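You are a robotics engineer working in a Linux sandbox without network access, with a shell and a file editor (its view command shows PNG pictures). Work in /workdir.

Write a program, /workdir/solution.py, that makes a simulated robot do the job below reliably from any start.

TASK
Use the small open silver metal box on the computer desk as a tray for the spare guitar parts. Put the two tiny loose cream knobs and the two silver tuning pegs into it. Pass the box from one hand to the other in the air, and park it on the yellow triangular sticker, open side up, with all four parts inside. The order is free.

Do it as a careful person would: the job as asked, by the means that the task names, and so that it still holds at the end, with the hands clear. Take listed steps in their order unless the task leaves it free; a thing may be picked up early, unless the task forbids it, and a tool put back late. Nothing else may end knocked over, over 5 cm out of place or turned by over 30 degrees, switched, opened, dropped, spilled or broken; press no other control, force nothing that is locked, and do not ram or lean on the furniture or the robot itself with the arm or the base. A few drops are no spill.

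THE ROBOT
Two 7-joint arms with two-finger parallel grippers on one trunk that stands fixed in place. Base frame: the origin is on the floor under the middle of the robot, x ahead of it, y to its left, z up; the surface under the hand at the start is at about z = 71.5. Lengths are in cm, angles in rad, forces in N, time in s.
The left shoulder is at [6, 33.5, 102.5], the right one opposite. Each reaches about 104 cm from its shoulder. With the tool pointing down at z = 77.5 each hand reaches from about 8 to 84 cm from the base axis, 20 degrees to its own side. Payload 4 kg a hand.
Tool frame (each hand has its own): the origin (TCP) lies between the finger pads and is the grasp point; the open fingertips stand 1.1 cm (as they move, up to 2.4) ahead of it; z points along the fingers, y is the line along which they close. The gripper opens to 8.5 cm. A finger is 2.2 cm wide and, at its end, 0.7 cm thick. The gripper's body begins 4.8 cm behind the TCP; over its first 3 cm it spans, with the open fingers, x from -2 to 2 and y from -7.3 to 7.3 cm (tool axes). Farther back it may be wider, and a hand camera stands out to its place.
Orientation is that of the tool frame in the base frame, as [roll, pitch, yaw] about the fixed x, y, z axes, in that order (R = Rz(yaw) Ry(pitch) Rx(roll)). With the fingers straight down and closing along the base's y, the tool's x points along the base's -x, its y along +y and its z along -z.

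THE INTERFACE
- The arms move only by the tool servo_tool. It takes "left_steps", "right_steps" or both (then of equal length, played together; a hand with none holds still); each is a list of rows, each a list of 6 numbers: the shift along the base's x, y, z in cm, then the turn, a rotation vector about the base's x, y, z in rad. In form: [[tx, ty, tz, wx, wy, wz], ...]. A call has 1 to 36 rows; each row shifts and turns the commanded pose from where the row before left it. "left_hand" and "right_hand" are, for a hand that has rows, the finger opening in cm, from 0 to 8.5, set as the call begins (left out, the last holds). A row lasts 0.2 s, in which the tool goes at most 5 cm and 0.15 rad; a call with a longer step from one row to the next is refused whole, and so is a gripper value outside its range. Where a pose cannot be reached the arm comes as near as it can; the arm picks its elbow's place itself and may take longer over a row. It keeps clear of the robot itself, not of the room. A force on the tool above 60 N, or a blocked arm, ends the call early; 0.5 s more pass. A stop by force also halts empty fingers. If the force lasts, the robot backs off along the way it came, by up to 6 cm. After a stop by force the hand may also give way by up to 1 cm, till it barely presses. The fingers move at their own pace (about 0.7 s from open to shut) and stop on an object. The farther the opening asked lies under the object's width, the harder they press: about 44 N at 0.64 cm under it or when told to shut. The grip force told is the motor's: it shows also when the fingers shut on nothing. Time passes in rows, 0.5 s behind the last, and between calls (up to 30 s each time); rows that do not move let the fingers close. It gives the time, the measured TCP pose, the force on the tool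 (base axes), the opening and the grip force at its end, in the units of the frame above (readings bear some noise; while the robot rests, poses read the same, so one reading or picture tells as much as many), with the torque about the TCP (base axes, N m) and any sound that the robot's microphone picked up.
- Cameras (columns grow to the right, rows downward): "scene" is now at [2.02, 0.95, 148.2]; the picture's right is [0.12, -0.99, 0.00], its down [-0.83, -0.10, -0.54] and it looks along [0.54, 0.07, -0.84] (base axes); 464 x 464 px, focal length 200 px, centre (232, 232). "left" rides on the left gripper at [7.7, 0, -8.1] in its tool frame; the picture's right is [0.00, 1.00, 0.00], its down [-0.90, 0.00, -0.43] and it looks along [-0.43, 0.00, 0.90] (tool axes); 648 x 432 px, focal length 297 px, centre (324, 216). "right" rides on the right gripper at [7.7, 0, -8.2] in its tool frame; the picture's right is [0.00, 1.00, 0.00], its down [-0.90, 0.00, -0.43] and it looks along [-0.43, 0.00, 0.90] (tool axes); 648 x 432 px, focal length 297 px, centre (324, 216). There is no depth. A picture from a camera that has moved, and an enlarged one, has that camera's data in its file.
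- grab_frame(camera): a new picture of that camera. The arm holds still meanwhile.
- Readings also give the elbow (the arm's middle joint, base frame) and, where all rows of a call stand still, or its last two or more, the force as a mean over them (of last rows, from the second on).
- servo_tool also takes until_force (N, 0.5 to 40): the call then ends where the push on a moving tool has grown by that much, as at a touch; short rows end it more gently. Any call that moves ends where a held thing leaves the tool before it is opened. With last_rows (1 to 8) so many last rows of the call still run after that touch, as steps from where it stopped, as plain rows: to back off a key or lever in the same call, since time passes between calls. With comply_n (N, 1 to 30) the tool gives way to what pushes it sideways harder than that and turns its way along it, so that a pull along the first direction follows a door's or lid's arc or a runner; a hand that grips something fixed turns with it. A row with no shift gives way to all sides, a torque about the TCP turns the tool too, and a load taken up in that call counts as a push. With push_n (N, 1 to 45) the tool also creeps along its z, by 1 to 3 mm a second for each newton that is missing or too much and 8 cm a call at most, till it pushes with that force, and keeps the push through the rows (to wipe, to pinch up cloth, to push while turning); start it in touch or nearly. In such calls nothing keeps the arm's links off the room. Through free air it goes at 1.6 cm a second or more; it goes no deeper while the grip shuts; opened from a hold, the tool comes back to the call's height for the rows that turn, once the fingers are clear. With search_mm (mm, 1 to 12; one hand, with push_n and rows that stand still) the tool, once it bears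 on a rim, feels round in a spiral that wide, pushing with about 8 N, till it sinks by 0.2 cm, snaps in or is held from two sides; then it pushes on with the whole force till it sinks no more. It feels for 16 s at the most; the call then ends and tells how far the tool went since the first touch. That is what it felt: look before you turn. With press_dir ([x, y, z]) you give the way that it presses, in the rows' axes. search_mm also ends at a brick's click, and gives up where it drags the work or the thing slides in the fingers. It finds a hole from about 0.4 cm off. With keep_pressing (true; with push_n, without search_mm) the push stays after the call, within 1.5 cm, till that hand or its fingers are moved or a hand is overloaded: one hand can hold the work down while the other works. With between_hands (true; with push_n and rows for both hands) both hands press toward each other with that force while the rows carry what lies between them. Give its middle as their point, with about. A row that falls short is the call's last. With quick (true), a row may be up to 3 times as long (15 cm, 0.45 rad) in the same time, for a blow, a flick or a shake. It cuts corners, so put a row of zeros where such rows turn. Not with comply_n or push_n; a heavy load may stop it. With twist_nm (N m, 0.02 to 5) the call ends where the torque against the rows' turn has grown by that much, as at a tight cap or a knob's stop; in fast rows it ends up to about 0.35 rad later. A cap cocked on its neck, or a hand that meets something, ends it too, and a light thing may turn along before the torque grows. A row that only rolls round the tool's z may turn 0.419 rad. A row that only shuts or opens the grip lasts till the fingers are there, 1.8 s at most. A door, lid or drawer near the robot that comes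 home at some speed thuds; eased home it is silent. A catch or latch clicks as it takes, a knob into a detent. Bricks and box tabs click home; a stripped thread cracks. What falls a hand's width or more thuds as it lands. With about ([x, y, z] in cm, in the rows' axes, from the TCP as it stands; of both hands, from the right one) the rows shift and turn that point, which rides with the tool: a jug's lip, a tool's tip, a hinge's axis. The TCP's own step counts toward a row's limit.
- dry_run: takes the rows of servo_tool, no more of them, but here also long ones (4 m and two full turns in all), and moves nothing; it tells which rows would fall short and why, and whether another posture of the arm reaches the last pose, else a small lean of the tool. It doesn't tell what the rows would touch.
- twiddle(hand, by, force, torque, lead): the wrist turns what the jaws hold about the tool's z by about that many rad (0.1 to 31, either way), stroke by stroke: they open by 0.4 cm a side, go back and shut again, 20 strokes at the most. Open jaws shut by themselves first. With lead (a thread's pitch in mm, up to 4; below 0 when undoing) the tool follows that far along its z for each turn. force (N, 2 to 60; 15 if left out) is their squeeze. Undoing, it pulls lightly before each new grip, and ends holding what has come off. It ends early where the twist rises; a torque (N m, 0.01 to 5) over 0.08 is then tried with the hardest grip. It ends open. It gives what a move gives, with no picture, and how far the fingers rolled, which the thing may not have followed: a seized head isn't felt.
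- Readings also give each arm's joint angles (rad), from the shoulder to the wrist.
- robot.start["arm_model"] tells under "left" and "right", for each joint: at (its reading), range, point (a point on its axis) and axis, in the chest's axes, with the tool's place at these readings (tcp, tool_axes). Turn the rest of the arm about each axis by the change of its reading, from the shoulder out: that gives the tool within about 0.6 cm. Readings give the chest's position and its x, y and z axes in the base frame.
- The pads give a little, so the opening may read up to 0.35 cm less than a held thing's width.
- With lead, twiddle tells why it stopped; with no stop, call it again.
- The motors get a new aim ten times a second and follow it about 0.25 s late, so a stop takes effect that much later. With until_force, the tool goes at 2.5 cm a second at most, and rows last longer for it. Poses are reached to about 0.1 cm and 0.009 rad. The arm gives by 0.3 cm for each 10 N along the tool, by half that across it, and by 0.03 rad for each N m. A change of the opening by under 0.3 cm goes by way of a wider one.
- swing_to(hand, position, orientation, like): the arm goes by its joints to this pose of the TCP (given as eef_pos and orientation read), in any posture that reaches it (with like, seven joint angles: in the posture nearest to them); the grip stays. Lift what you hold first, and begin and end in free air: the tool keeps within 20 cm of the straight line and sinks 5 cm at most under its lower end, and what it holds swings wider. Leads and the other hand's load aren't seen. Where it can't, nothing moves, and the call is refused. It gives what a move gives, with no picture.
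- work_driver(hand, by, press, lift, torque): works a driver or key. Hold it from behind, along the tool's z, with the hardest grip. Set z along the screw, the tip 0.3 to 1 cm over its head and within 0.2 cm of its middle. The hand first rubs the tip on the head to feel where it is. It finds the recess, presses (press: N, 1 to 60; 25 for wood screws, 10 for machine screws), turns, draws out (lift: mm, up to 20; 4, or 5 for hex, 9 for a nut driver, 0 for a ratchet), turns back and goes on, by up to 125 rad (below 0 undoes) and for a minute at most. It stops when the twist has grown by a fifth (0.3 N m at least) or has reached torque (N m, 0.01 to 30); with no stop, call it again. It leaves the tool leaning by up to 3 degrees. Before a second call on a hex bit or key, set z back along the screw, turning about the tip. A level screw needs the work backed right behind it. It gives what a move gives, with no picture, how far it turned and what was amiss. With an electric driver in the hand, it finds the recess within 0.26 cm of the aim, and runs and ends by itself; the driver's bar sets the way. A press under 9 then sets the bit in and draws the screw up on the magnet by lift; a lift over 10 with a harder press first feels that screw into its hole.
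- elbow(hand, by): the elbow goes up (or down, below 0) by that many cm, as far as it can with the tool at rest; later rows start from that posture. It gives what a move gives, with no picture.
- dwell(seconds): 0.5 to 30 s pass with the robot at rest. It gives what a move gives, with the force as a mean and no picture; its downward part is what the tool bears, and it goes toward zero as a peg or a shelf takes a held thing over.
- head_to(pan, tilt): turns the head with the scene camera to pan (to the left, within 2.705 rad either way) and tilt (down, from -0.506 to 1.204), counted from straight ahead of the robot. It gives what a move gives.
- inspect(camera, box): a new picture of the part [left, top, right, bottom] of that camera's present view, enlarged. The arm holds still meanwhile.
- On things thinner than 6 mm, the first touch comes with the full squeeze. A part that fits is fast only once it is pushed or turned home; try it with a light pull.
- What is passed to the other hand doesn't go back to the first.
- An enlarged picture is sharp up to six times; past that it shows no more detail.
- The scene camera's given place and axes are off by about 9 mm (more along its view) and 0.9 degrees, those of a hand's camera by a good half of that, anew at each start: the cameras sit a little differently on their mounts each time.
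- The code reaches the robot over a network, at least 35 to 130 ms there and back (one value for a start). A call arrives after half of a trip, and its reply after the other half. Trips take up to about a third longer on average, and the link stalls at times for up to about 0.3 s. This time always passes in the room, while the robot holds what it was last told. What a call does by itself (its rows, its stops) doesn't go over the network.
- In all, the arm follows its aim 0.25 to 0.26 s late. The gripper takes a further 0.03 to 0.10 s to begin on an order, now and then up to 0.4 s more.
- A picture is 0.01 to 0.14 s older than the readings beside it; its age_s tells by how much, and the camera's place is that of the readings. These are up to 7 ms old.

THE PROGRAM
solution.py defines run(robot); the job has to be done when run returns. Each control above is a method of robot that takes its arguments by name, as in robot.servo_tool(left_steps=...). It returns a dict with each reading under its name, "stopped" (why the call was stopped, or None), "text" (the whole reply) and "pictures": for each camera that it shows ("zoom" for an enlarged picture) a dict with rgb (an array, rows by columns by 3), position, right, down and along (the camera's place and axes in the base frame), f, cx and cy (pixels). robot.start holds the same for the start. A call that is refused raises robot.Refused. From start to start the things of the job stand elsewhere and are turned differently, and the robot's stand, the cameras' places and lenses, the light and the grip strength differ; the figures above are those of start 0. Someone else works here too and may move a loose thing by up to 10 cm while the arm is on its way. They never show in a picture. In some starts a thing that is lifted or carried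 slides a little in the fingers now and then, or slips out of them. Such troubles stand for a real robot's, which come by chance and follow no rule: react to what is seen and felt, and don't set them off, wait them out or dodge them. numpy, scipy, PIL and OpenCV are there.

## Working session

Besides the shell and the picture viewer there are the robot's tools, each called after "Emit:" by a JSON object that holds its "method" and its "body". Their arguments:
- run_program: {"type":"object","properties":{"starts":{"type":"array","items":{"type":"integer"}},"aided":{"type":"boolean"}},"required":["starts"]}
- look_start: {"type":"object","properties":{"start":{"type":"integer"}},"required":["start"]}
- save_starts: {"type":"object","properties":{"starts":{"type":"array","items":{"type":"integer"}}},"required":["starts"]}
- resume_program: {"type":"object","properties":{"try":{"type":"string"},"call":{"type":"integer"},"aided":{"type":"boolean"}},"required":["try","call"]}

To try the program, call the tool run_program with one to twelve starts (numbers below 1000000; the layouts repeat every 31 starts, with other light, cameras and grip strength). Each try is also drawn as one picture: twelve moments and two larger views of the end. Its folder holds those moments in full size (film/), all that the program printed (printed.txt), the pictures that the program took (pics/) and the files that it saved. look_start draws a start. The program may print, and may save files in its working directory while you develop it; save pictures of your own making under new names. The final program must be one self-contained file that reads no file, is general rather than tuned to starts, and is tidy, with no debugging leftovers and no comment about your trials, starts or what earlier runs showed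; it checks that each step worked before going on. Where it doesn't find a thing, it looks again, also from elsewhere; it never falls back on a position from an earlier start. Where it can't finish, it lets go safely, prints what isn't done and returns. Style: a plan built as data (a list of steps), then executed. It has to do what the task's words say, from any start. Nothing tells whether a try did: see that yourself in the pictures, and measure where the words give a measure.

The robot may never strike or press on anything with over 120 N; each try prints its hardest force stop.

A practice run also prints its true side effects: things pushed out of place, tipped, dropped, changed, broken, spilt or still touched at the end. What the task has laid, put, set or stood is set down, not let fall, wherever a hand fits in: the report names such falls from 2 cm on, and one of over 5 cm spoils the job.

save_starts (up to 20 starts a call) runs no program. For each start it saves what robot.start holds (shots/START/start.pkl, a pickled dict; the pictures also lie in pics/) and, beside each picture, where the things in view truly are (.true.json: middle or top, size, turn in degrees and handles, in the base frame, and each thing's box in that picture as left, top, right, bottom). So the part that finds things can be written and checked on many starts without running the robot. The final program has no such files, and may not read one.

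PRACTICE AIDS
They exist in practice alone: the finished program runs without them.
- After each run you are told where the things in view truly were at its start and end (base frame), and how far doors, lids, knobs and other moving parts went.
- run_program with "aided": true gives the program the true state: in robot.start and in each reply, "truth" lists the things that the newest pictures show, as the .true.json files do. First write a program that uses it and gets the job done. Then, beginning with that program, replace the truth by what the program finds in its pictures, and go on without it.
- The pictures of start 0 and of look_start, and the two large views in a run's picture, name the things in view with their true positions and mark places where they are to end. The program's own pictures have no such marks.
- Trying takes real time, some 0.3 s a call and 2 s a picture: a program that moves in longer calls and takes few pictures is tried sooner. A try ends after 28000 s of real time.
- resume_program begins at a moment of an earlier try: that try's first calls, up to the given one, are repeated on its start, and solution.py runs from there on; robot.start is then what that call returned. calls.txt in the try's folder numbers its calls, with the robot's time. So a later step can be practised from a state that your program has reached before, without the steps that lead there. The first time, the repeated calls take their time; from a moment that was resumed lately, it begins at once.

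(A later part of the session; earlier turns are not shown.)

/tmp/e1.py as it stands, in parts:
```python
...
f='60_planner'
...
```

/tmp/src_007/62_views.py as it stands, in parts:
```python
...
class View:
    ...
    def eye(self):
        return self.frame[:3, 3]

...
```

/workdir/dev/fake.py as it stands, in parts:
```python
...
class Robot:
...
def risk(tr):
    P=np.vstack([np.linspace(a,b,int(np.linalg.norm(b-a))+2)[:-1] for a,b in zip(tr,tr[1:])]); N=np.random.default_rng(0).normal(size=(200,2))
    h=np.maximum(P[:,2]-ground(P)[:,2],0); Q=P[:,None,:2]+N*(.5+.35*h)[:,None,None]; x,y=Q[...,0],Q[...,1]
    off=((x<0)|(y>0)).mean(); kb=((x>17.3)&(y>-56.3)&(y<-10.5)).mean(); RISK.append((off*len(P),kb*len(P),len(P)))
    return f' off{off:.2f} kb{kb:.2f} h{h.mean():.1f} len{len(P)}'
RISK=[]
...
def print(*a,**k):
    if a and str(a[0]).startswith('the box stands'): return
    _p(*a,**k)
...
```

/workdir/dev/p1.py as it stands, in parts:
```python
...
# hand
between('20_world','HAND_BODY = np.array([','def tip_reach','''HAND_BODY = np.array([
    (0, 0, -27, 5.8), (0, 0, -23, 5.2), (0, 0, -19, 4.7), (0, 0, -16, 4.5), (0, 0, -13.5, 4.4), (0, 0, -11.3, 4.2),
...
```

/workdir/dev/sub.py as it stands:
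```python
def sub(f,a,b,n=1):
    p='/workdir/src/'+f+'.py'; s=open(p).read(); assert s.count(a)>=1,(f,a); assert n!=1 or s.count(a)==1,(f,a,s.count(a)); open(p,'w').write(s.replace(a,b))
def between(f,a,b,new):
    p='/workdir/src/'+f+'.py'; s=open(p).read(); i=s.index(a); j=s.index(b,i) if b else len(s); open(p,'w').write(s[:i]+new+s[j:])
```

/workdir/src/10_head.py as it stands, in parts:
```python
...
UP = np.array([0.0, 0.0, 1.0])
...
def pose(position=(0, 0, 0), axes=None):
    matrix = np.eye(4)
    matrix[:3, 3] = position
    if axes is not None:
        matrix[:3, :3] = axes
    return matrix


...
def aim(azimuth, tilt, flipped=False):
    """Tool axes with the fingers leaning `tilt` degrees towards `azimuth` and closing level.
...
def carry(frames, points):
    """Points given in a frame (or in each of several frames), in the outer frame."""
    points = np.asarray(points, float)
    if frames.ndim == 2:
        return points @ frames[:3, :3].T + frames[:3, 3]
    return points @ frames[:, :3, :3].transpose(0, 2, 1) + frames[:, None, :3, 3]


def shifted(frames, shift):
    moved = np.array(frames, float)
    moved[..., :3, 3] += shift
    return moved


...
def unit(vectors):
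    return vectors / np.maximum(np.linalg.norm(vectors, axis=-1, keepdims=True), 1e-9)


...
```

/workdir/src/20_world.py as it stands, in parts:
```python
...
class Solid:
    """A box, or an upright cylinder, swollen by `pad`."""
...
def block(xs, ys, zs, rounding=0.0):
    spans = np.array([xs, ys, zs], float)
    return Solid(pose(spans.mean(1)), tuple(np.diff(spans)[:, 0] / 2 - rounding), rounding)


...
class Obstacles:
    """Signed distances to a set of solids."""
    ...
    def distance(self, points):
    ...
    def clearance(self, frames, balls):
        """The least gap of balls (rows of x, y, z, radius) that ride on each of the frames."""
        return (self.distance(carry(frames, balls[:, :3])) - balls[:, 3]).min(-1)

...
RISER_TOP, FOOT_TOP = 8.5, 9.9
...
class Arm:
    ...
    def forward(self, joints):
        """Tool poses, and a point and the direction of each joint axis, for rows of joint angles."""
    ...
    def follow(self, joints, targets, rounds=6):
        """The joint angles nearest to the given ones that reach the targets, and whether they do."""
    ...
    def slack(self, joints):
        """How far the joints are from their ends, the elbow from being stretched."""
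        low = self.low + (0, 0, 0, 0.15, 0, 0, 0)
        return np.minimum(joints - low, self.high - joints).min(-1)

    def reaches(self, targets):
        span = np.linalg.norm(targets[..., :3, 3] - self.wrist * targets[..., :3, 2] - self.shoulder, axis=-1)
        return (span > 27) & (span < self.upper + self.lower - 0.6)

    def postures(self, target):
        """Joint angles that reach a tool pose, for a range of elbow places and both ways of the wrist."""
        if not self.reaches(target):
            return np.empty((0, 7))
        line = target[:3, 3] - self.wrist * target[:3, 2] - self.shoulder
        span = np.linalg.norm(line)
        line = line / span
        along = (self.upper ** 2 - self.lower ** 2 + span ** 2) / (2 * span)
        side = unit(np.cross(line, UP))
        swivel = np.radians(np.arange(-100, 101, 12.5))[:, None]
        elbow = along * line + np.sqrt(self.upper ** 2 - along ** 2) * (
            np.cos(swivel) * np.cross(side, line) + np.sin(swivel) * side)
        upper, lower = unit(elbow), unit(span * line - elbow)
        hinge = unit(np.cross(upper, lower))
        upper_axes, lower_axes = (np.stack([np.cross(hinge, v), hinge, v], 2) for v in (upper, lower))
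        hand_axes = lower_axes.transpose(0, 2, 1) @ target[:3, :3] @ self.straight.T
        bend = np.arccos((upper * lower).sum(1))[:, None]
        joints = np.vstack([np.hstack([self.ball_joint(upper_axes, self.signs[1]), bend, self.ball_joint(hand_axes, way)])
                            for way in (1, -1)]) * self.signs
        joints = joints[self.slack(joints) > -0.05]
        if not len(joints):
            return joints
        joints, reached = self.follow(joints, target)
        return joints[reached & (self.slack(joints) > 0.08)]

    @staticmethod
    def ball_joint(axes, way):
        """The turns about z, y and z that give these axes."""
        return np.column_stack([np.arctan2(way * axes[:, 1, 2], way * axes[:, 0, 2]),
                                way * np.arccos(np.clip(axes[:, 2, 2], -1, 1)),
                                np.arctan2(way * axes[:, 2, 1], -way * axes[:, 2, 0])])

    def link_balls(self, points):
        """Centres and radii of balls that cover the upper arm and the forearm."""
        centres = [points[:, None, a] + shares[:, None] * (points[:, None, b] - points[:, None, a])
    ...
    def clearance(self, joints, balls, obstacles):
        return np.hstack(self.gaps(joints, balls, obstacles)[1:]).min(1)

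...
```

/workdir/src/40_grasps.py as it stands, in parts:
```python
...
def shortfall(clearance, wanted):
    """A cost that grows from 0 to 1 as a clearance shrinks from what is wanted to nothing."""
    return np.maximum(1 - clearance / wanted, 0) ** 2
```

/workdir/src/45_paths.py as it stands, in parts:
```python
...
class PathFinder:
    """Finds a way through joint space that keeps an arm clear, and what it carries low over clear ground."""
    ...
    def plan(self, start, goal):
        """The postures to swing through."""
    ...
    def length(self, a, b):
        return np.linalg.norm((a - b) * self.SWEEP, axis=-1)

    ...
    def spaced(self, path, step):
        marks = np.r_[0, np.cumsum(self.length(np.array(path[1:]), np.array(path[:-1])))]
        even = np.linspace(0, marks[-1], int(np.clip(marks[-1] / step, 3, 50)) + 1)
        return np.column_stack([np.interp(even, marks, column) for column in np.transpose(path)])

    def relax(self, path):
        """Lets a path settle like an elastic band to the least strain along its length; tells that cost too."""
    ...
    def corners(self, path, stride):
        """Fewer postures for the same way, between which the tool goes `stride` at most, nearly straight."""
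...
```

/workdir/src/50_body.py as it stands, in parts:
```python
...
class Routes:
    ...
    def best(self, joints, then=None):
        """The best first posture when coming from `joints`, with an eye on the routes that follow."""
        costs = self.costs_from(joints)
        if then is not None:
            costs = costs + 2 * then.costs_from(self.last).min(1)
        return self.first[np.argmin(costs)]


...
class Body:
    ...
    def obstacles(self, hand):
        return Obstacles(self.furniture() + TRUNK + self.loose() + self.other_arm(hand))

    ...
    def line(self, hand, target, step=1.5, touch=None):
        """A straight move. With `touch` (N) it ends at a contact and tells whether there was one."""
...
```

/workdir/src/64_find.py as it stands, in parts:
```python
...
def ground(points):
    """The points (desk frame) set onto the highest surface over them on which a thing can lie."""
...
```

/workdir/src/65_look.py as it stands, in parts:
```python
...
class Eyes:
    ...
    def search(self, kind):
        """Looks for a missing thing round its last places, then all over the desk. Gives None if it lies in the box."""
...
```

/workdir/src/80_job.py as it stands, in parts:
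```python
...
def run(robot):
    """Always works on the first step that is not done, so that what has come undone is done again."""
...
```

```bash
cd /workdir/dev && cat > t53.py <<'E'
exec(open('fake.py').read().split("if __name__")[0])
CASES=[]; _pl=PathFinder.plan
def pl(s,a,b):
    if s.load and s.load.thing.kind!='box' and np.linalg.norm(np.diff(s.arm.forward(np.array([a,b]))[0][:,:3,3],axis=0))>30: CASES.append((N,s.arm,s.balls,s.obstacles,s.desk,copy.deepcopy(s.load),a,b))
    return _pl(s,a,b)
PathFinder.plan=pl
for N in map(int,sys.argv[2:]):
    T0=time.process_time(); run(Robot(N)); pickle.dump(CASES,open(sys.argv[1],'wb'))
E
cat > t54.py <<'E'
exec(open('fake.py').read().split("if __name__")[0])
if len(sys.argv)>2: exec(open(sys.argv[2]).read())
for N,arm,balls,O,desk,load,a,b in pickle.load(open(sys.argv[1],'rb')):
    t0=time.process_time(); f=PathFinder(arm,balls,O,desk,load,np.random.default_rng(0)); P=np.vstack([a,f.plan(a,b)])
    Q=np.vstack([f.line(p,q,3) for p,q in zip(P,P[1:])]); tr=carry(np.linalg.inv(desk)@arm.forward(Q)[0],[load.frame[:3,3]])[:,0]
    c=arm.clearance(Q,balls,O); print(N,load.thing.kind,tr[0].round(),risk(tr[::3]),f'clr{np.sort(c[3:-3])[2]:.1f} n{len(P)} J{np.abs(np.diff(P,axis=0)).max(1).sum():.1f} {time.process_time()-t0:.0f}s',' '.join(f'{tr[np.abs(tr[:,1]-y).argmin()][[0,2]].round()}' for y in(-60,-50,-40,-30)),flush=True)
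print(np.sum(RISK,0))
E
export OMP_NUM_THREADS=1; (timeout 560 python3 t53.py /tmp/c1.pkl 0 4 8 10 > /tmp/o1.txt 2>&1 &); timeout 560 python3 t53.py /tmp/c2.pkl 3 16 20 7 > /tmp/o2.txt 2>&1; sleep 15; tail -n2 /tmp/o1.txt /tmp/o2.txt
```

```text
==> /tmp/o1.txt <==
  l takes peg w0.6 az   0 t 0 ; > az-111 t 0  [ 3.3 -0.   0.5] yaw-89 lean0 risk off0.01 kb0.00 h4.9 len18 t246 n112 cpu57
  l takes peg w0.6 az-150 t28 ; > az 151 t28  [0.6 0.  0.5] yaw-82 lean0 risk off0.00 kb0.00 h4.0 len44 t271 n127 cpu68

==> /tmp/o2.txt <==
  l takes peg w0.6 az   0 t 0 ; > az  42 t 0  [3.3 0.  0.5] yaw-76 lean0 risk off0.00 kb0.01 h5.2 len26 t263 n118 cpu46
  l takes peg w0.6 az  10 t28 ; > az-171 t40  [ 0.8 -0.1  0.9] yaw97 lean12 risk off0.16 kb0.02 h4.5 len74 t301 n142 cpu70
```

```bash
cd /workdir/dev && export OMP_NUM_THREADS=1; cat > v1.py <<'E'
SAFE=[block((2,16.5),(-68,-2),(-1,0)),block((2,19),(-68,-58),(-1,0)),block((21,32),(-79,-58),(RISER_TOP-1,RISER_TOP))]
COL=Obstacles([Solid(s.frame,(*s.half[:2],99)) for s in SAFE+[block((10,30),(-68,-58),(0,1))]]); FL=Obstacles(SAFE)
def strain(self, joints):
    tools, links, gaps = self.arm.gaps(joints, self.balls, self.obstacles)
    pressure = np.hstack([shortfall(links, 5.5), shortfall(gaps, np.where(self.balls[:, 3] > 0, 3.6, 3.0))])
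    total = 25 * np.linalg.norm(pressure, axis=1) + 3 * shortfall(self.arm.slack(joints), 0.3)
    p=carry(np.linalg.inv(self.desk)@tools,[self.load.frame[:3,3]])[:,0]
    h=FL.distance(p); e=COL.distance(p)+.4*h+.5
    return total+.6*np.hypot(np.maximum(h-2.5,0),1)+WT*np.logaddexp(0,e)
PathFinder.strain=strain; WT=2.5
E
(timeout 280 python3 t54.py /tmp/c1.pkl v1.py > /tmp/o1.txt 2>&1 &); timeout 280 python3 t54.py /tmp/c2.pkl v1.py > /tmp/o2.txt 2>&1; sleep 10; cat /tmp/o1.txt /tmp/o2.txt
```

```text
0 knob [ 30. -73.  13.]  off0.00 kb0.31 h3.8 len87 clr1.6 n12 J1.8 7s [28. 11.] [26.  8.] [23.  7.] [14.  4.]
0 knob [ 28. -75.  13.]  off0.00 kb0.63 h7.5 len81 clr1.8 n14 J1.0 7s [32. 14.] [33. 14.] [31. 13.] [29. 12.]
0 peg [  7. -51.   2.]  off0.06 kb0.00 h4.5 len60 clr2.7 n11 J1.6 4s [5. 4.] [5. 4.] [2. 3.] [2. 4.]
4 knob [ 29. -73.  13.]  off0.04 kb0.19 h17.8 len86 clr2.0 n10 J1.1 5s [21. 22.] [18. 22.] [18. 25.] [15. 26.]
4 knob [ 27. -73.  14.]  off0.00 kb0.59 h12.6 len83 clr2.1 n12 J1.3 4s [30. 18.] [31. 22.] [30. 25.] [26. 17.]
4 peg [  7. -54.   6.]  off0.03 kb0.00 h5.3 len73 clr1.9 n11 J4.1 4s [7. 6.] [3. 5.] [3. 5.] [5. 5.]
8 knob [ 30. -73.  13.]  off0.00 kb0.66 h6.5 len79 clr1.9 n11 J1.6 6s [27. 18.] [30. 15.] [30. 11.] [26.  7.]
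8 knob [ 28. -75.  13.]  off0.02 kb0.51 h16.0 len96 clr1.8 n18 J1.8 6s [34. 18.] [34. 21.] [34. 24.] [34. 26.]
8 peg [  7. -59.   2.]  off0.16 kb0.13 h12.2 len89 clr1.9 n14 J1.8 4s [7. 2.] [-2. 10.] [17. 16.] [15. 11.]
10 knob [ 30. -73.  13.]  off0.00 kb0.27 h4.1 len88 clr1.6 n12 J2.5 4s [25. 11.] [23.  9.] [20.  5.] [8. 3.]
10 knob [ 27. -74.  12.]  off0.00 kb0.27 h4.2 len91 clr1.5 n14 J3.8 4s [26. 11.] [24.  8.] [19.  6.] [14.  5.]
[ 26.2 303.6 913. ]
3 knob [ 30. -73.  13.]  off0.00 kb0.27 h4.6 len90 clr1.3 n10 J2.3 6s [26. 11.] [25. 10.] [22.  8.] [12.  4.]
3 knob [ 27. -74.  12.]  off0.00 kb0.60 h5.9 len80 clr2.0 n13 J1.0 6s [31. 12.] [31. 11.] [30. 10.] [28. 10.]
3 peg [  3. -55.   3.]  off0.02 kb0.00 h4.3 len63 clr2.5 n11 J1.7 4s [3. 3.] [4. 3.] [3. 3.] [4. 3.]
16 knob [ 29. -73.  13.]  off0.00 kb0.66 h8.2 len78 clr1.9 n13 J1.4 4s [32. 11.] [32. 11.] [32. 12.] [31. 14.]
16 knob [ 28. -75.  13.]  off0.01 kb0.18 h7.1 len117 clr1.6 n18 J5.1 5s [15.  3.] [16.  4.] [18.  6.] [18.  9.]
16 peg [  8. -55.   2.]  off0.12 kb0.00 h4.5 len81 clr2.1 n15 J4.4 4s [7. 5.] [3. 5.] [1. 4.] [1. 4.]
20 knob [ 30. -73.  13.]  off0.00 kb0.24 h4.8 len87 clr1.9 n13 J2.8 3s [26. 13.] [23.  9.] [18.  6.] [10.  4.]
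20 knob [ 28. -75.  13.]  off0.00 kb0.10 h5.3 len86 clr2.2 n13 J4.6 4s [22. 11.] [17.  7.] [15.  5.] [14.  4.]
20 peg [ 14. -54.   5.]  off0.00 kb0.06 h5.2 len53 clr2.4 n10 J1.3 4s [14.  5.] [14.  6.] [16.  6.] [10.  4.]
7 knob [ 30. -73.  13.]  off0.00 kb0.29 h4.5 len82 clr1.7 n10 J2.1 4s [27. 12.] [24.  8.] [20.  6.] [15.  5.]
7 knob [ 28. -75.  13.]  off0.00 kb0.05 h4.9 len90 clr1.7 n14 J4.6 4s [20. 11.] [16.  6.] [15.  3.] [14.  4.]
7 peg [  3. -47.   3.]  off0.05 kb0.00 h4.6 len64 clr2.3 n11 J2.2 4s [3. 3.] [3. 3.] [2. 3.] [3. 3.]
[ 15.5 206.7 971. ]
```

```bash
cd /workdir/dev && cat > p4.py <<'E'
from sub import *
between('20_world','    def postures(self, target):','    @staticmethod\n    def ball_joint','''    def rough_postures(self, targets):
        """Joint angles that nearly reach tool poses, for a range of elbow places and both ways of the wrist."""
        swivels = np.radians(np.arange(-100, 101, 12.5))
        targets = targets[self.reaches(targets)]
        targets, swivel = np.repeat(targets, len(swivels), 0), np.tile(swivels, len(targets))[:, None]
        line = targets[:, :3, 3] - self.wrist * targets[:, :3, 2] - self.shoulder
        span = np.linalg.norm(line, axis=1, keepdims=True)
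        ahead, side = line / span, unit(np.cross(line, UP))
        forth = (self.upper ** 2 - self.lower ** 2 + span ** 2) / (2 * span)
        elbow = forth * ahead + np.sqrt(self.upper ** 2 - forth ** 2) * (
            np.cos(swivel) * np.cross(side, ahead) + np.sin(swivel) * side)
        upper, lower = unit(elbow), unit(line - elbow)
        hinge = unit(np.cross(upper, lower))
        upper_axes, lower_axes = (np.stack([np.cross(hinge, v), hinge, v], 2) for v in (upper, lower))
        hand_axes = lower_axes.transpose(0, 2, 1) @ targets[:, :3, :3] @ self.straight.T
        bend = np.arccos((upper * lower).sum(1))[:, None]
        joints = np.vstack([np.hstack([self.ball_joint(upper_axes, self.signs[1]), bend, self.ball_joint(hand_axes, way)])
                            for way in (1, -1)]) * self.signs
        return joints[self.slack(joints) > -0.05]

    def postures(self, target):
        joints = self.rough_postures(target[None])
        if not len(joints):
            return joints
        joints, reached = self.follow(joints, target)
        return joints[reached & (self.slack(joints) > 0.08)]

''')
E
python3 p4.py; cat > v2.py <<'E'
exec(open('v1.py').read())
ATT=np.array([pose(axes=aim(az,t,fl)) for az in range(0,360,20) for t,fl in [(0,0)]+list(itertools.product((15,30,45,58),(0,1)))])
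def low_way(self):
    hold=self.load.frame[:3,3]
    first,last=carry(np.linalg.inv(self.desk)@self.arm.forward(self.ends)[0],[hold])[:,0,1]
    stages=[self.ends[:1]]
    for y in np.linspace(first,last,int(abs(last-first)/STEP)+1)[1:-1]:
        places=carry(self.desk,ground([(x,y,0) for x in XS])+3.5*UP)
        tools=np.concatenate([shifted(ATT@pose(-hold),place) for place in places])
        tools=tools[self.arm.reaches(tools)]
        joints=self.arm.rough_postures(tools[self.obstacles.clearance(tools,self.balls)>1.4])
        joints=joints[self.arm.slack(joints)>.12]
        if len(joints):
            c=self.strain(joints)+DET*self.length(joints[:,None],self.ends).sum(1)
            stages.append(joints[np.argsort(c)[:KEEP]])
    stages.append(self.ends[1:])
    S=[1+self.strain(s) for s in stages]
    C=[self.length(a[:,None],b)*(sa[:,None]+sb)/2+.1*self.length(a[:,None],b)**2 for a,b,sa,sb in zip(stages,stages[1:],S,S[1:])]
    known=set(); best=(np.inf,None)
    for it in range(ITS):
        tot=np.zeros(1); back=[]
        for c in C: m=tot[:,None]+c; back.append(m.argmin(0)); tot=m.min(0)
        chain=[0]
        for b in back[::-1]: chain.insert(0,b[chain[0]])
        new=[(k,i,j) for k,(i,j) in enumerate(zip(chain,chain[1:])) if(k,i,j) not in known]
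        for k,i,j in new:
            a,b=stages[k][i],stages[k+1][j]; L=self.line(a,b,3); l=self.length(a,b)
            C[k][i,j]=l*(1+self.strain(L).mean())+.1*l*l; known.add((k,i,j))
        c=sum(C[k][i,j] for k,(i,j) in enumerate(zip(chain,chain[1:])))
        if c<best[0]: best=(c,[s[i] for s,i in zip(stages,chain)])
        if tot[0]>.9*best[0]: break
    self.info=f'it{it} {best[0]:.0f}'
    return best[1]
def plan(self,start,goal):
    self.ends=np.array([start,goal]); self.at_ends=self.arm.clearance(self.ends,self.balls,self.obstacles); ways=[]; info=[]
    for sketch in [[start,goal],low_way(self)]+[None]*3:
        if sketch is None and ways: break
        self.margin=1.8; path=sketch or self.search(start,goal); self.margin=1.2
        if path:
            relaxed,cost=self.relax(path); ok=all(map(self.free,relaxed,relaxed[1:])); info.append(f'{cost:.0f}{"" if ok else "x"}')
            if ok: ways.append((cost,relaxed))
    print(self.info,*info,end=' | ')
    return self.corners(min(ways,key=lambda w:w[0])[1],7)[1:]
PathFinder.plan=plan; STEP=9; XS=(3,8,14,24); DET=.03; KEEP=300; ITS=150
E
export OMP_NUM_THREADS=1; (timeout 280 python3 t54.py /tmp/c1.pkl v2.py > /tmp/o1.txt 2>&1 &); timeout 280 python3 t54.py /tmp/c2.pkl v2.py > /tmp/o2.txt 2>&1; sleep 10; cat /tmp/o1.txt /tmp/o2.txt
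```

```text
it149 1680 688 563 | 0 knob [ 30. -73.  13.]  off0.00 kb0.04 h4.6 len89 clr2.1 n14 J5.0 7s [17. 10.] [15.  5.] [15.  3.] [13.  3.]
it149 2898 1129x 652 | 0 knob [ 28. -75.  13.]  off0.00 kb0.04 h4.6 len90 clr2.1 n15 J6.0 6s [17.  8.] [15.  5.] [15.  4.] [13.  3.]
it5 1382 462 418 | 0 peg [  7. -51.   2.]  off0.01 kb0.00 h4.3 len63 clr2.8 n12 J1.6 5s [7. 4.] [5. 4.] [3. 3.] [4. 4.]
it149 6616 1589x 2948x 1315 | 4 knob [ 29. -73.  13.]  off0.04 kb0.19 h17.8 len86 clr2.0 n10 J1.1 5s [21. 22.] [18. 22.] [18. 25.] [15. 26.]
it149 6275 1090x 1655x 1083x 898x 1006x | Traceback (most recent call last):
  File "/workdir/dev/t54.py", line 4, in <module>
    t0=time.process_time(); f=PathFinder(arm,balls,O,desk,load,np.random.default_rng(0)); P=np.vstack([a,f.plan(a,b)])
                                                                                                         ~~~~~~^^^^^
  File "<string>", line 43, in plan
ValueError: min() iterable argument is empty
it130 1559 520x 512x 591x 738x 594 | 3 knob [ 30. -73.  13.]  off0.00 kb0.32 h4.2 len82 clr1.8 n11 J1.9 10s [26. 11.] [24.  8.] [21.  6.] [16.  5.]
it122 1780 1219x 584 | 3 knob [ 27. -74.  12.]  off0.00 kb0.02 h4.4 len97 clr2.1 n15 J5.4 6s [16.  8.] [14.  4.] [14.  4.] [13.  3.]
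it149 2488 439 444 | 3 peg [  3. -55.   3.]  off0.02 kb0.00 h4.3 len63 clr2.5 n11 J1.7 6s [3. 3.] [4. 3.] [3. 3.] [4. 3.]
it149 5064 1246x 2454x 1325x 1239x 1118x | Traceback (most recent call last):
  File "/workdir/dev/t54.py", line 4, in <module>
    t0=time.process_time(); f=PathFinder(arm,balls,O,desk,load,np.random.default_rng(0)); P=np.vstack([a,f.plan(a,b)])
                                                                                                         ~~~~~~^^^^^
  File "<string>", line 43, in plan
ValueError: min() iterable argument is empty
```

```bash
cd /workdir/dev && cat > v3.py <<'E'
exec(open('v2.py').read())
def strain(self, joints):
    tools, links, gaps = self.arm.gaps(joints, self.balls, self.obstacles)
    pressure = np.hstack([shortfall(links, 5.5), shortfall(gaps, np.where(self.balls[:, 3] > 0, 3.6, 3.0))])
    total = 20 * np.linalg.norm(pressure, axis=1) + 3 * shortfall(self.arm.slack(joints), 0.3)+150*shortfall(np.hstack([links,gaps]).min(1),2.2)
    p=carry(np.linalg.inv(self.desk)@tools,[self.load.frame[:3,3]])[:,0]
    h=FL.distance(p); e=COL.distance(p)/(1+.25*h)
    return total+.8*np.hypot(np.maximum(h-2.5,0),1)+WT/(1+np.exp(-1.7*e))
PathFinder.strain=strain; WT=14
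_pl=plan
def plan2(s,a,b):
    try: return _pl(s,a,b)
    except ValueError: print('FAIL',end=' '); return np.array([b])
PathFinder.plan=plan2
E
export OMP_NUM_THREADS=1; (timeout 280 python3 t54.py /tmp/c1.pkl v3.py > /tmp/o1.txt 2>&1 &); timeout 280 python3 t54.py /tmp/c2.pkl v3.py > /tmp/o2.txt 2>&1; sleep 10; cat /tmp/o1.txt /tmp/o2.txt
```

```text
it149 1868 654 557 | 0 knob [ 30. -73.  13.]  off0.00 kb0.30 h4.3 len84 clr1.9 n13 J2.3 7s [27. 12.] [26. 10.] [22.  7.] [12.  4.]
it149 5841 946 708 | 0 knob [ 28. -75.  13.]  off0.00 kb0.01 h4.3 len101 clr1.6 n17 J5.1 6s [16.  7.] [14.  4.] [14.  3.] [14.  4.]
it46 1837 2862x 465 | 0 peg [  7. -51.   2.]  off0.01 kb0.00 h4.1 len54 clr2.2 n11 J1.6 5s [8. 3.] [5. 4.] [3. 3.] [4. 4.]
it149 36778 1707x 18220x 1131 | 4 knob [ 29. -73.  13.]  off0.02 kb0.33 h18.2 len88 clr2.6 n11 J1.5 5s [26. 21.] [28. 29.] [25. 29.] [20. 27.]
it149 33842 797x 7388x 829 | 4 knob [ 27. -73.  14.]  off0.00 kb0.42 h10.7 len91 clr2.1 n10 J1.4 5s [29. 18.] [30. 21.] [29. 21.] [24. 19.]
it41 1517 3071x 584 | 4 peg [  7. -54.   6.]  off0.01 kb0.00 h4.3 len67 clr2.6 n11 J3.0 5s [7. 6.] [4. 4.] [3. 3.] [4. 3.]
it149 6343 1198 822x | 8 knob [ 30. -73.  13.]  off0.00 kb0.65 h6.2 len81 clr2.8 n11 J1.5 8s [28. 16.] [31. 14.] [31. 11.] [28.  7.]
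it149 7254 1627 1222 | 8 knob [ 28. -75.  13.]  off0.01 kb0.01 h4.7 len112 clr2.1 n19 J4.8 8s [16.  7.] [15.  3.] [15.  3.] [13.  3.]
it149 36619 1112x 4346x 1419 | 8 peg [  7. -59.   2.]  off0.21 kb0.13 h12.3 len91 clr2.3 n13 J1.6 8s [7. 2.] [ 3. 18.] [18. 16.] [15. 12.]
it149 2189 679 588 | 10 knob [ 30. -73.  13.]  off0.00 kb0.29 h4.2 len89 clr1.8 n11 J2.1 7s [27. 12.] [24.  8.] [21.  6.] [10.  3.]
it149 3600 873 636 | 10 knob [ 27. -74.  12.]  off0.00 kb0.04 h5.0 len91 clr2.2 n15 J4.7 7s [16.  9.] [14.  6.] [15.  5.] [11.  3.]
[ 23.7 188.5 949. ]
it149 1815 747 523x | 3 knob [ 30. -73.  13.]  off0.01 kb0.46 h5.8 len93 clr2.6 n11 J1.4 6s [30. 12.] [33. 12.] [33. 12.] [26.  9.]
it149 2309 876 629 | 3 knob [ 27. -74.  12.]  off0.00 kb0.03 h4.5 len91 clr2.3 n14 J5.1 8s [16.  9.] [15.  4.] [14.  3.] [12.  3.]
it149 4781 489 511 | 3 peg [  3. -55.   3.]  off0.02 kb0.00 h4.2 len65 clr2.3 n11 J1.7 6s [3. 3.] [4. 3.] [3. 3.] [4. 3.]
it149 22997 974 7300x | 16 knob [ 29. -73.  13.]  off0.00 kb0.54 h8.4 len88 clr1.8 n10 J2.0 5s [30. 12.] [34. 13.] [34. 15.] [31. 16.]
it149 22912 1288x 9786x 1208 | 16 knob [ 28. -75.  13.]  off0.00 kb0.54 h9.7 len89 clr1.6 n11 J1.7 5s [30. 13.] [33. 12.] [33. 14.] [32. 17.]
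it149 4219 1120 1003 | 16 peg [  8. -55.   2.]  off0.22 kb0.00 h4.2 len101 clr2.0 n16 J4.0 5s [7. 4.] [4. 5.] [-1.  3.] [9. 4.]
it149 2712 722 572x | 20 knob [ 30. -73.  13.]  off0.00 kb0.44 h5.2 len88 clr1.7 n11 J1.6 7s [30. 12.] [32. 11.] [29.  9.] [24.  8.]
it149 8551 1026 775 | 20 knob [ 28. -75.  13.]  off0.00 kb0.13 h5.2 len94 clr2.1 n15 J4.0 5s [19. 11.] [17.  7.] [18.  6.] [11.  4.]
it54 1393 434 661 | 20 peg [ 14. -54.   5.]  off0.00 kb0.05 h5.1 len57 clr2.4 n10 J1.3 4s [14.  5.] [14.  6.] [15.  6.] [11.  3.]
it149 3777 656 625 | 7 knob [ 30. -73.  13.]  off0.00 kb0.02 h4.7 len89 clr2.2 n14 J5.2 6s [17. 10.] [14.  4.] [15.  3.] [12.  3.]
it149 9182 910 822 | 7 knob [ 28. -75.  13.]  off0.00 kb0.00 h4.1 len95 clr1.8 n16 J5.4 8s [16.  6.] [14.  3.] [14.  3.] [13.  5.]
it149 5424 1657x 762 | 7 peg [  3. -47.   3.]  off0.02 kb0.00 h4.6 len61 clr2.3 n12 J4.3 6s [3. 3.] [3. 3.] [2. 3.] [3. 3.]
[  26.4  196.8 1011. ]
```

```bash
cd /workdir/dev && cat > v4.py <<'E'
exec(open('v3.py').read())
def low_passes(self):
    hold=self.load.frame[:3,3]; out=[]
    for x in XS:
        tools=shifted(ATT@pose(-hold),carry(self.desk,(x,-41,3.5)))
        joints=self.arm.rough_postures(tools[self.obstacles.clearance(tools,self.balls)>1.8])
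        joints=joints[(self.arm.slack(joints)>.12)&(self.arm.clearance(joints,self.balls,self.obstacles)>1.9)]
        if len(joints):
            c=10*self.strain(joints)+DET*(self.length(joints[:,None],self.ends)**2).sum(1); out.append((c.min(),joints[c.argmin()]))
    return [q for _,q in sorted(out,key=lambda o:o[0])[:NV]]
def toll(self,path):
    return sum(self.length(a,b)*(1+self.strain(self.line(a,b,3)).mean()) for a,b in zip(path,path[1:]))
def relax(self,path):
    probes = np.vstack([np.zeros(7), 0.05 * np.eye(7)])
    def cost(flat):
        nodes = np.vstack([band[0], flat.reshape(-1, 7), band[-1]])
        steps = np.diff(nodes, axis=0)
        lengths = np.linalg.norm(steps, axis=1, keepdims=True) + 1e-6
        middles = (nodes[1:] + nodes[:-1])[:, None] / 2
        strains = 1 + self.strain(((middles + probes) / self.SWEEP).reshape(-1, 7)).reshape(-1, 8)
        push = lengths * (strains[:, 1:] - strains[:, :1]) / 0.05 / 2
        pull = steps * (strains[:, :1] / lengths + 2 * stiffness)
        slope = push[1:] + push[:-1] + pull[:-1] - pull[1:]
        return (strains[:, :1] * lengths + stiffness * lengths ** 2).sum(), slope.ravel()
    last, stiffness = np.inf, STIFF; best=(np.inf,None)
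    for it in range(10):
        band = self.spaced(path, 6) * self.SWEEP
        low = np.maximum(band[1:-1] - 5, (self.arm.low + 0.1) * self.SWEEP).ravel()
        high = np.minimum(band[1:-1] + 5, (self.arm.high - 0.1) * self.SWEEP).ravel()
        result = minimize(cost, band[1:-1].ravel(), jac=True, method="L-BFGS-B", options={"maxfun": 10}, bounds=np.column_stack([low, np.maximum(low, high)]))
        path = np.vstack([band[0], result.x.reshape(-1, 7), band[-1]]) / self.SWEEP
        if result.fun<best[0] and all(map(self.free,path,path[1:])): best=(result.fun,path)
        if result.fun > 0.97 * last: break
        last = result.fun
    return best
def plan(self,start,goal):
    self.ends=np.array([start,goal]); self.at_ends=self.arm.clearance(self.ends,self.balls,self.obstacles); ways=[]; info=[]
    for stops in [[start,goal]]+[[start,v,goal] for v in low_passes(self)]:
        self.margin=1.8; legs=[self.search(a,b,300) for a,b in zip(stops,stops[1:])]; self.margin=1.2
        if all(legs):
            c,p=relax(self,[start]+[q for l in legs for q in l[1:]]); info.append(f'{c:.0f}')
            if p is not None: ways.append((c,p))
        else: info.append('-')
    print(*info,end=' | ')
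    return self.corners(min(ways,key=lambda w:w[0])[1],7)[1:]
_pl=plan; XS=(3,7,14,17); DET=.003; NV=3; STIFF=.3
E
export OMP_NUM_THREADS=1; (timeout 380 python3 t54.py /tmp/c1.pkl v4.py > /tmp/o1.txt 2>&1 &); timeout 380 python3 t54.py /tmp/c2.pkl v4.py > /tmp/o2.txt 2>&1; sleep 10; cat /tmp/o1.txt /tmp/o2.txt
```

```text
665 661 654 891 | 0 knob [ 30. -73.  13.]  off0.01 kb0.32 h4.7 len94 clr2.2 n12 J1.9 9s [29. 11.] [28. 11.] [26. 10.] [12.  3.]
1028 878 948 872 | 0 knob [ 28. -75.  13.]  off0.00 kb0.08 h5.1 len92 clr2.2 n15 J4.8 13s [21. 11.] [15.  7.] [16.  5.] [14.  4.]
571 543 1682 620 | 0 peg [  7. -51.   2.]  off0.01 kb0.00 h4.4 len59 clr2.2 n10 J1.6 11s [8. 3.] [5. 4.] [3. 3.] [4. 4.]
1017 999 inf | 4 knob [ 29. -73.  13.]  off0.00 kb0.40 h12.5 len83 clr1.7 n10 J2.4 7s [28. 18.] [29. 21.] [28. 22.] [8. 4.]
888 1191 1439 | 4 knob [ 27. -73.  14.]  off0.00 kb0.45 h11.0 len86 clr2.3 n10 J1.4 8s [30. 18.] [30. 21.] [30. 21.] [26. 20.]
3113 653 | 4 peg [  7. -54.   6.]  off0.01 kb0.00 h3.8 len61 clr2.5 n11 J2.7 5s [7. 6.] [4. 4.] [3. 3.] [5. 4.]
1283 799 2172 1257 | 8 knob [ 30. -73.  13.]  off0.00 kb0.07 h5.0 len91 clr1.8 n14 J3.5 15s [18. 11.] [17.  7.] [13.  3.] [12.  3.]
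1786 1639 1643 1847 | 8 knob [ 28. -75.  13.]  off0.01 kb0.28 h9.7 len125 clr2.2 n17 J3.3 15s [27. 16.] [29. 19.] [28. 20.] [13.  4.]
1800 1852 1432 1527 | 8 peg [  7. -59.   2.]  off0.34 kb0.00 h9.2 len74 clr2.3 n14 J2.7 15s [7. 2.] [4. 4.] [-0.  7.] [-3. 11.]
776 691 749 | 10 knob [ 30. -73.  13.]  off0.00 kb0.29 h4.7 len87 clr2.3 n13 J2.2 8s [27. 12.] [26. 10.] [23.  8.] [10.  3.]
981 823 853 | 10 knob [ 27. -74.  12.]  off0.00 kb0.25 h4.2 len90 clr2.0 n13 J3.1 8s [27. 11.] [24.  8.] [19.  6.] [9. 3.]
[ 28.7 198.4 942. ]
724 629 648 704 | 3 knob [ 30. -73.  13.]  off0.01 kb0.24 h4.1 len105 clr1.9 n13 J2.4 8s [28. 11.] [28. 11.] [22.  7.] [9. 3.]
939 769 800 815 | 3 knob [ 27. -74.  12.]  off0.00 kb0.32 h5.0 len93 clr2.2 n13 J3.0 11s [28. 11.] [27. 10.] [25.  9.] [20.  9.]
603 599 1731 598 | 3 peg [  3. -55.   3.]  off0.03 kb0.00 h4.1 len66 clr2.5 n12 J1.9 15s [3. 3.] [4. 4.] [2. 3.] [3. 3.]
1045 1249 1294 | 16 knob [ 29. -73.  13.]  off0.00 kb0.57 h8.4 len86 clr1.7 n11 J1.8 8s [30. 11.] [33. 12.] [33. 13.] [30. 15.]
1402 1075 1452 | 16 knob [ 28. -75.  13.]  off0.00 kb0.38 h9.9 len100 clr2.2 n14 J3.2 9s [29. 13.] [31. 18.] [30. 21.] [24. 20.]
1169 926 2116 | 16 peg [  8. -55.   2.]  off0.01 kb0.00 h4.1 len62 clr2.2 n13 J5.0 11s [8. 2.] [4. 4.] [3. 4.] [5. 3.]
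784 689 739 784 | 20 knob [ 30. -73.  13.]  off0.00 kb0.29 h4.3 len89 clr1.7 n13 J2.4 14s [28. 12.] [27. 10.] [23.  7.] [7. 3.]
1122 1028 808 905 | 20 knob [ 28. -75.  13.]  off0.00 kb0.31 h4.6 len92 clr2.0 n12 J3.2 14s [29. 11.] [28. 10.] [24.  8.] [15.  5.]
498 561 2198 | 20 peg [ 14. -54.   5.]  off0.00 kb0.06 h5.1 len52 clr2.3 n12 J1.3 8s [14.  5.] [14.  6.] [15.  5.] [11.  4.]
723 649 723 682 | 7 knob [ 30. -73.  13.]  off0.00 kb0.29 h4.7 len87 clr2.0 n11 J2.2 12s [28. 11.] [26. 10.] [23.  8.] [7. 3.]
1081 1132 909 982 | 7 knob [ 28. -75.  13.]  off0.00 kb0.39 h6.2 len93 clr1.7 n13 J2.8 14s [28. 12.] [29. 12.] [28. 13.] [22. 11.]
1709 1889 | 7 peg [  3. -47.   3.]  off0.10 kb0.17 h15.6 len93 clr2.5 n14 J1.9 6s [ 2. 18.] [ 2. 17.] [19. 27.] [17. 21.]
[  13.1  275.8 1018. ]
```

```bash
cd /workdir/dev && cat > v5.py <<'E'
exec(open('v4.py').read())
from scipy.spatial import cKDTree
from scipy import sparse
def low_way(self):
    hold,R=self.load.frame[:3,3],self.random; t0=time.process_time()
    E=carry(np.linalg.inv(self.desk)@self.arm.forward(self.ends)[0],[hold])[:,0]
    places=ground(R.uniform((1,E[:,1].min(),0),(max(E[:,0].max(),18),E[:,1].max(),0),(NT,3)))+UP*(3+R.exponential(HS,(NT,1)))
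    tools=np.tile(np.eye(4),(NT,1,1)); tools[:,:3,3]=carry(self.desk,places)
    tools[:,:3,:3]=Rotation.from_euler('ZYZ',R.uniform((0,120,0),(360,180,360),(NT,3)),degrees=True).as_matrix()
    tools=tools@pose(-hold); tools=tools[self.arm.reaches(tools)]
    J=R.permutation(self.arm.rough_postures(tools[self.obstacles.clearance(tools,self.balls)>1.5]))[:NJ]
    S=self.strain(J); ok=S<SM; J=np.vstack([self.ends,J[ok]]); S=1+np.r_[self.strain(self.ends),S[ok]]
    d,near=cKDTree(J*self.SWEEP).query(J*self.SWEEP,K+1); d,near=d[:,1:],near[:,1:]
    W=sparse.csr_matrix(((d*(S[:,None]+S[near])/2).ravel(),near.ravel(),np.arange(len(J)+1)*K),(len(J),)*2); W=W.maximum(W.T)
    best=(np.inf,None); known={}; t1=time.process_time()
    for it in range(ITS):
        tot,back=sparse.csgraph.dijkstra(W,indices=0,return_predecessors=True)
        if not tot[1]<.85*best[0]: break
        chain=[1]
        while chain[0]: chain.insert(0,back[chain[0]])
        for i,j in zip(chain,chain[1:]):
            if(i,j) not in known: known[i,j]=W[i,j]=W[j,i]=self.length(J[i],J[j])*(1+self.strain(self.line(J[i],J[j],3)).mean())
        c=sum(known[e] for e in zip(chain,chain[1:]))
        if c<best[0]: best=(c,list(J[chain]))
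    self.info=f'n{len(J)} d{np.median(d[:,-1]):.0f} it{it} {best[0]:.0f} {t1-t0:.1f}+{time.process_time()-t1:.1f}s'
    return best[1]
def plan(self,start,goal):
    self.ends=np.array([start,goal]); self.at_ends=self.arm.clearance(self.ends,self.balls,self.obstacles); ways=[]; info=[]
    for sketch in [[start,goal],low_way(self)]+[None]*3:
        if sketch is None and ways: break
        self.margin=1.8; path=sketch or self.search(start,goal); self.margin=1.2
        if path:
            c,p=relax(self,path); info.append(f'{c:.0f}')
            if p is not None: ways.append((c,p))
    print(self.info,*info,end=' | ')
    return self.corners(min(ways,key=lambda w:w[0])[1],7)[1:]
_pl=plan; NT=12000; NJ=20000; HS=1.5; SM=45; K=30; ITS=40; STIFF=.2
E
export OMP_NUM_THREADS=1; (timeout 380 python3 t54.py /tmp/c1.pkl v5.py > /tmp/o1.txt 2>&1 &); timeout 380 python3 t54.py /tmp/c2.pkl v5.py > /tmp/o2.txt 2>&1; sleep 10; cat /tmp/o1.txt /tmp/o2.txt
```

```text
n14225 d20 it14 818 4.4+0.4s 678 696 | 0 knob [ 30. -73.  13.]  off0.00 kb0.43 h4.9 len91 clr1.9 n11 J1.5 7s [30. 11.] [32. 12.] [31. 10.] [23.  7.]
n14322 d20 it21 1027 4.5+0.7s 955 711 | 0 knob [ 28. -75.  13.]  off0.00 kb0.27 h4.2 len95 clr1.6 n13 J3.9 7s [27. 11.] [26.  9.] [23.  8.] [13.  4.]
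n16428 d20 it11 1099 3.9+0.4s inf 547 | 0 peg [  7. -51.   2.]  off0.01 kb0.00 h4.3 len69 clr2.7 n12 J2.7 7s [7. 4.] [4. 3.] [3. 4.] [4. 4.]
n17823 d21 it39 8723 4.3+1.2s inf 1012 | 4 knob [ 29. -73.  13.]  off0.00 kb0.43 h9.4 len89 clr2.2 n11 J6.2 7s [29. 14.] [30. 17.] [28. 20.] [8. 3.]
n17374 d21 it39 10843 4.0+1.5s 797 908 | 4 knob [ 27. -73.  14.]  off0.00 kb0.42 h10.0 len91 clr2.1 n10 J1.4 7s [29. 15.] [30. 17.] [28. 20.] [25. 19.]
n17006 d19 it22 936 3.6+0.7s inf 579 | 4 peg [  7. -54.   6.]  off0.01 kb0.00 h3.8 len65 clr2.2 n10 J2.5 6s [7. 6.] [3. 3.] [3. 3.] [4. 3.]
n16344 d21 it17 1330 4.5+0.6s 1226 874 | 8 knob [ 30. -73.  13.]  off0.00 kb0.16 h4.3 len101 clr1.7 n17 J4.5 8s [21. 12.] [20.  9.] [19.  6.] [12.  3.]
n13872 d19 it39 1869 4.5+1.0s 1670 1189 | 8 knob [ 28. -75.  13.]  off0.00 kb0.20 h4.1 len114 clr1.8 n18 J6.9 9s [25. 12.] [24.  9.] [20.  6.] [13.  4.]
n15708 d20 it39 1568 4.0+1.6s inf 691 | 8 peg [  7. -59.   2.]  off0.01 kb0.00 h4.0 len74 clr2.6 n12 J4.0 8s [7. 2.] [6. 4.] [3. 4.] [4. 4.]
n13597 d19 it9 1063 4.4+0.3s 733 673 | 10 knob [ 30. -73.  13.]  off0.00 kb0.26 h4.6 len89 clr2.3 n12 J3.0 6s [26. 12.] [25. 10.] [21.  7.] [8. 3.]
n13800 d19 it16 993 4.2+0.5s 906 705 | 10 knob [ 27. -74.  12.]  off0.00 kb0.24 h4.3 len89 clr2.0 n14 J4.7 7s [27. 11.] [23.  7.] [18.  6.] [11.  4.]
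[  3.4 224.6 967. ]
n13841 d20 it7 861 4.1+0.3s 726 532 | 3 knob [ 30. -73.  13.]  off0.00 kb0.27 h4.0 len91 clr2.0 n11 J2.2 6s [27. 11.] [24.  8.] [20.  5.] [11.  3.]
n14096 d19 it29 1064 4.4+1.0s 897 680 | 3 knob [ 27. -74.  12.]  off0.00 kb0.23 h4.2 len93 clr1.9 n13 J3.1 7s [26. 11.] [24.  9.] [19.  7.] [12.  5.]
n16197 d20 it12 828 4.2+0.4s 513 606 | 3 peg [  3. -55.   3.]  off0.02 kb0.00 h3.9 len57 clr2.3 n11 J1.7 7s [3. 3.] [4. 3.] [3. 4.] [4. 3.]
n15394 d22 it39 7058 3.5+1.1s 987 1022 | 16 knob [ 29. -73.  13.]  off0.00 kb0.54 h8.2 len88 clr1.7 n11 J1.9 7s [30. 12.] [32. 11.] [34. 14.] [31. 17.]
n15431 d22 it39 9580 4.0+1.7s inf 1048 | 16 knob [ 28. -75.  13.]  off0.00 kb0.39 h8.3 len97 clr2.1 n14 J6.0 8s [30. 12.] [30. 13.] [28. 15.] [23. 16.]
n16729 d20 it33 1363 3.5+1.1s 1154 894 | 16 peg [  8. -55.   2.]  off0.01 kb0.00 h4.1 len79 clr2.4 n14 J5.1 8s [7. 3.] [5. 4.] [3. 3.] [4. 3.]
n13750 d19 it11 1041 3.4+0.3s 773 801 | 20 knob [ 30. -73.  13.]  off0.00 kb0.49 h5.8 len86 clr2.2 n10 J1.7 6s [30. 12.] [33. 11.] [31. 10.] [26.  9.]
n13899 d20 it39 1350 4.5+1.1s 1082 809 | 20 knob [ 28. -75.  13.]  off0.00 kb0.29 h4.4 len94 clr1.9 n13 J5.6 7s [26. 12.] [25.  9.] [21.  6.] [13.  5.]
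n15771 d19 it4 696 4.0+0.1s 456 471 | 20 peg [ 14. -54.   5.]  off0.00 kb0.05 h5.0 len55 clr2.3 n10 J1.3 5s [14.  5.] [14.  6.] [15.  6.] [11.  4.]
n14279 d20 it14 828 4.5+0.5s 683 590 | 7 knob [ 30. -73.  13.]  off0.00 kb0.26 h4.6 len83 clr2.2 n13 J3.2 6s [25. 12.] [23.  9.] [19.  6.] [12.  4.]
n14490 d20 it20 1281 4.0+0.7s 943 967 | 7 knob [ 28. -75.  13.]  off0.00 kb0.52 h6.6 len86 clr2.2 n11 J1.3 7s [31. 12.] [32. 11.] [32. 11.] [30. 12.]
n16610 d20 it8 1073 3.9+0.3s inf 758 | 7 peg [  3. -47.   3.]  off0.03 kb0.00 h4.0 len60 clr2.4 n10 J2.9 7s [3. 3.] [3. 3.] [2. 3.] [4. 3.]
[  4.3 270.2 969. ]
```

```bash
cd /workdir/dev && (cat v5.py; echo "WT=35; SM=60; NJ=16000") > v6.py
export OMP_NUM_THREADS=1; (timeout 380 python3 t54.py /tmp/c1.pkl v6.py > /tmp/o1.txt 2>&1 &); timeout 380 python3 t54.py /tmp/c2.pkl v6.py > /tmp/o2.txt 2>&1; sleep 10; cat /tmp/o1.txt /tmp/o2.txt | cut -d' ' -f3,4,6-
```

```text
it39 1627 1611 990 | 0 knob [ 30. -73.  13.]  off0.00 kb0.27 h5.2 len109 clr1.7 n13 J5.1 6s [28. 11.] [27. 11.] [23.  9.] [17.  7.]
it39 1706 1617 1094 | 0 knob [ 28. -75.  13.]  off0.00 kb0.07 h5.3 len98 clr1.9 n16 J5.5 7s [19. 11.] [15.  7.] [16.  6.] [12.  5.]
it22 1831 inf 820 | 0 peg [  7. -51.   2.]  off0.01 kb0.00 h4.6 len63 clr2.1 n13 J4.0 6s [6. 3.] [5. 4.] [4. 4.] [5. 5.]
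it39 19658 1333 1568 | 4 knob [ 29. -73.  13.]  off0.00 kb0.40 h13.0 len86 clr2.1 n9 J1.6 7s [28. 17.] [27. 19.] [28. 23.] [24. 23.]
it39 10795 1084 inf | 4 knob [ 27. -73.  14.]  off0.00 kb0.34 h9.1 len108 clr1.8 n11 J1.5 6s [27. 14.] [28. 16.] [27. 19.] [22. 18.]
it16 1199 inf 738 | 4 peg [  7. -54.   6.]  off0.01 kb0.00 h3.8 len72 clr2.4 n12 J2.5 6s [7. 6.] [4. 4.] [3. 3.] [4. 3.]
it31 1992 2535 1079 | 8 knob [ 30. -73.  13.]  off0.00 kb0.03 h4.7 len101 clr1.5 n17 J5.5 9s [19. 10.] [14.  6.] [14.  5.] [11.  3.]
it39 2397 2488 1477 | 8 knob [ 28. -75.  13.]  off0.00 kb0.20 h4.1 len117 clr1.5 n18 J8.0 9s [24. 11.] [22.  8.] [20.  6.] [15.  5.]
it39 3709 inf 881 | 8 peg [  7. -59.   2.]  off0.01 kb0.00 h4.3 len81 clr2.5 n14 J5.9 8s [7. 2.] [5. 5.] [4. 4.] [6. 4.]
it8 1452 1181 inf | 10 knob [ 30. -73.  13.]  off0.00 kb0.47 h5.1 len83 clr1.6 n10 J1.5 6s [30. 12.] [32. 11.] [29.  9.] [25.  7.]
it37 1660 1367 inf | 10 knob [ 27. -74.  12.]  off0.00 kb0.42 h5.1 len100 clr2.2 n11 J1.6 6s [30. 11.] [30.  9.] [30.  9.] [25.  9.]
 2.6 213.4 1018. ]
it6 1303 1630 inf | 3 knob [ 30. -73.  13.]  off0.00 kb0.58 h6.1 len89 clr2.2 n9 J1.3 7s [30. 11.] [32. 12.] [32. 12.] [32. 12.]
it39 1507 1331 961 | 3 knob [ 27. -74.  12.]  off0.00 kb0.16 h4.4 len101 clr2.1 n15 J2.9 6s [23. 11.] [21.  9.] [17.  6.] [11.  4.]
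it35 1141 614 629 | 3 peg [  3. -55.   3.]  off0.01 kb0.00 h4.2 len69 clr2.2 n12 J1.9 7s [3. 3.] [5. 3.] [4. 3.] [4. 3.]
it39 9540 1546 1703 | 16 knob [ 29. -73.  13.]  off0.00 kb0.52 h8.3 len88 clr2.0 n11 J2.0 8s [31. 11.] [34. 13.] [33. 14.] [28. 15.]
it39 10383 inf 1496 | 16 knob [ 28. -75.  13.]  off0.00 kb0.35 h8.2 len104 clr1.9 n15 J6.1 7s [29. 12.] [30. 13.] [28. 15.] [22. 16.]
it39 2476 1746 1179 | 16 peg [  8. -55.   2.]  off0.00 kb0.00 h4.2 len82 clr2.1 n17 J8.5 8s [7. 4.] [6. 4.] [4. 4.] [7. 4.]
it6 1448 963 inf | 20 knob [ 30. -73.  13.]  off0.00 kb0.35 h5.4 len97 clr2.0 n12 J1.7 6s [30. 11.] [31. 11.] [28. 10.] [20.  7.]
it39 1569 1570 inf | 20 knob [ 28. -75.  13.]  off0.00 kb0.50 h7.5 len93 clr1.8 n11 J1.6 7s [31. 12.] [32. 11.] [32. 12.] [28. 13.]
it4 878 559 626 | 20 peg [ 14. -54.   5.]  off0.00 kb0.02 h4.7 len53 clr1.9 n10 J1.4 5s [14.  5.] [14.  5.] [14.  4.] [10.  3.]
it21 1368 1065 966 | 7 knob [ 30. -73.  13.]  off0.00 kb0.24 h4.9 len89 clr2.0 n11 J3.7 5s [25. 12.] [23.  9.] [18.  7.] [14.  5.]
it30 1783 1535 inf | 7 knob [ 28. -75.  13.]  off0.00 kb0.50 h6.5 len88 clr2.1 n11 J1.4 7s [31. 12.] [32. 11.] [31. 11.] [29. 12.]
it9 1626 inf 982 | 7 peg [  3. -47.   3.]  off0.01 kb0.00 h3.9 len68 clr2.0 n13 J3.6 8s [4. 3.] [4. 3.] [3. 3.] [4. 3.]
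 2.7 297.1 1021. ]
```

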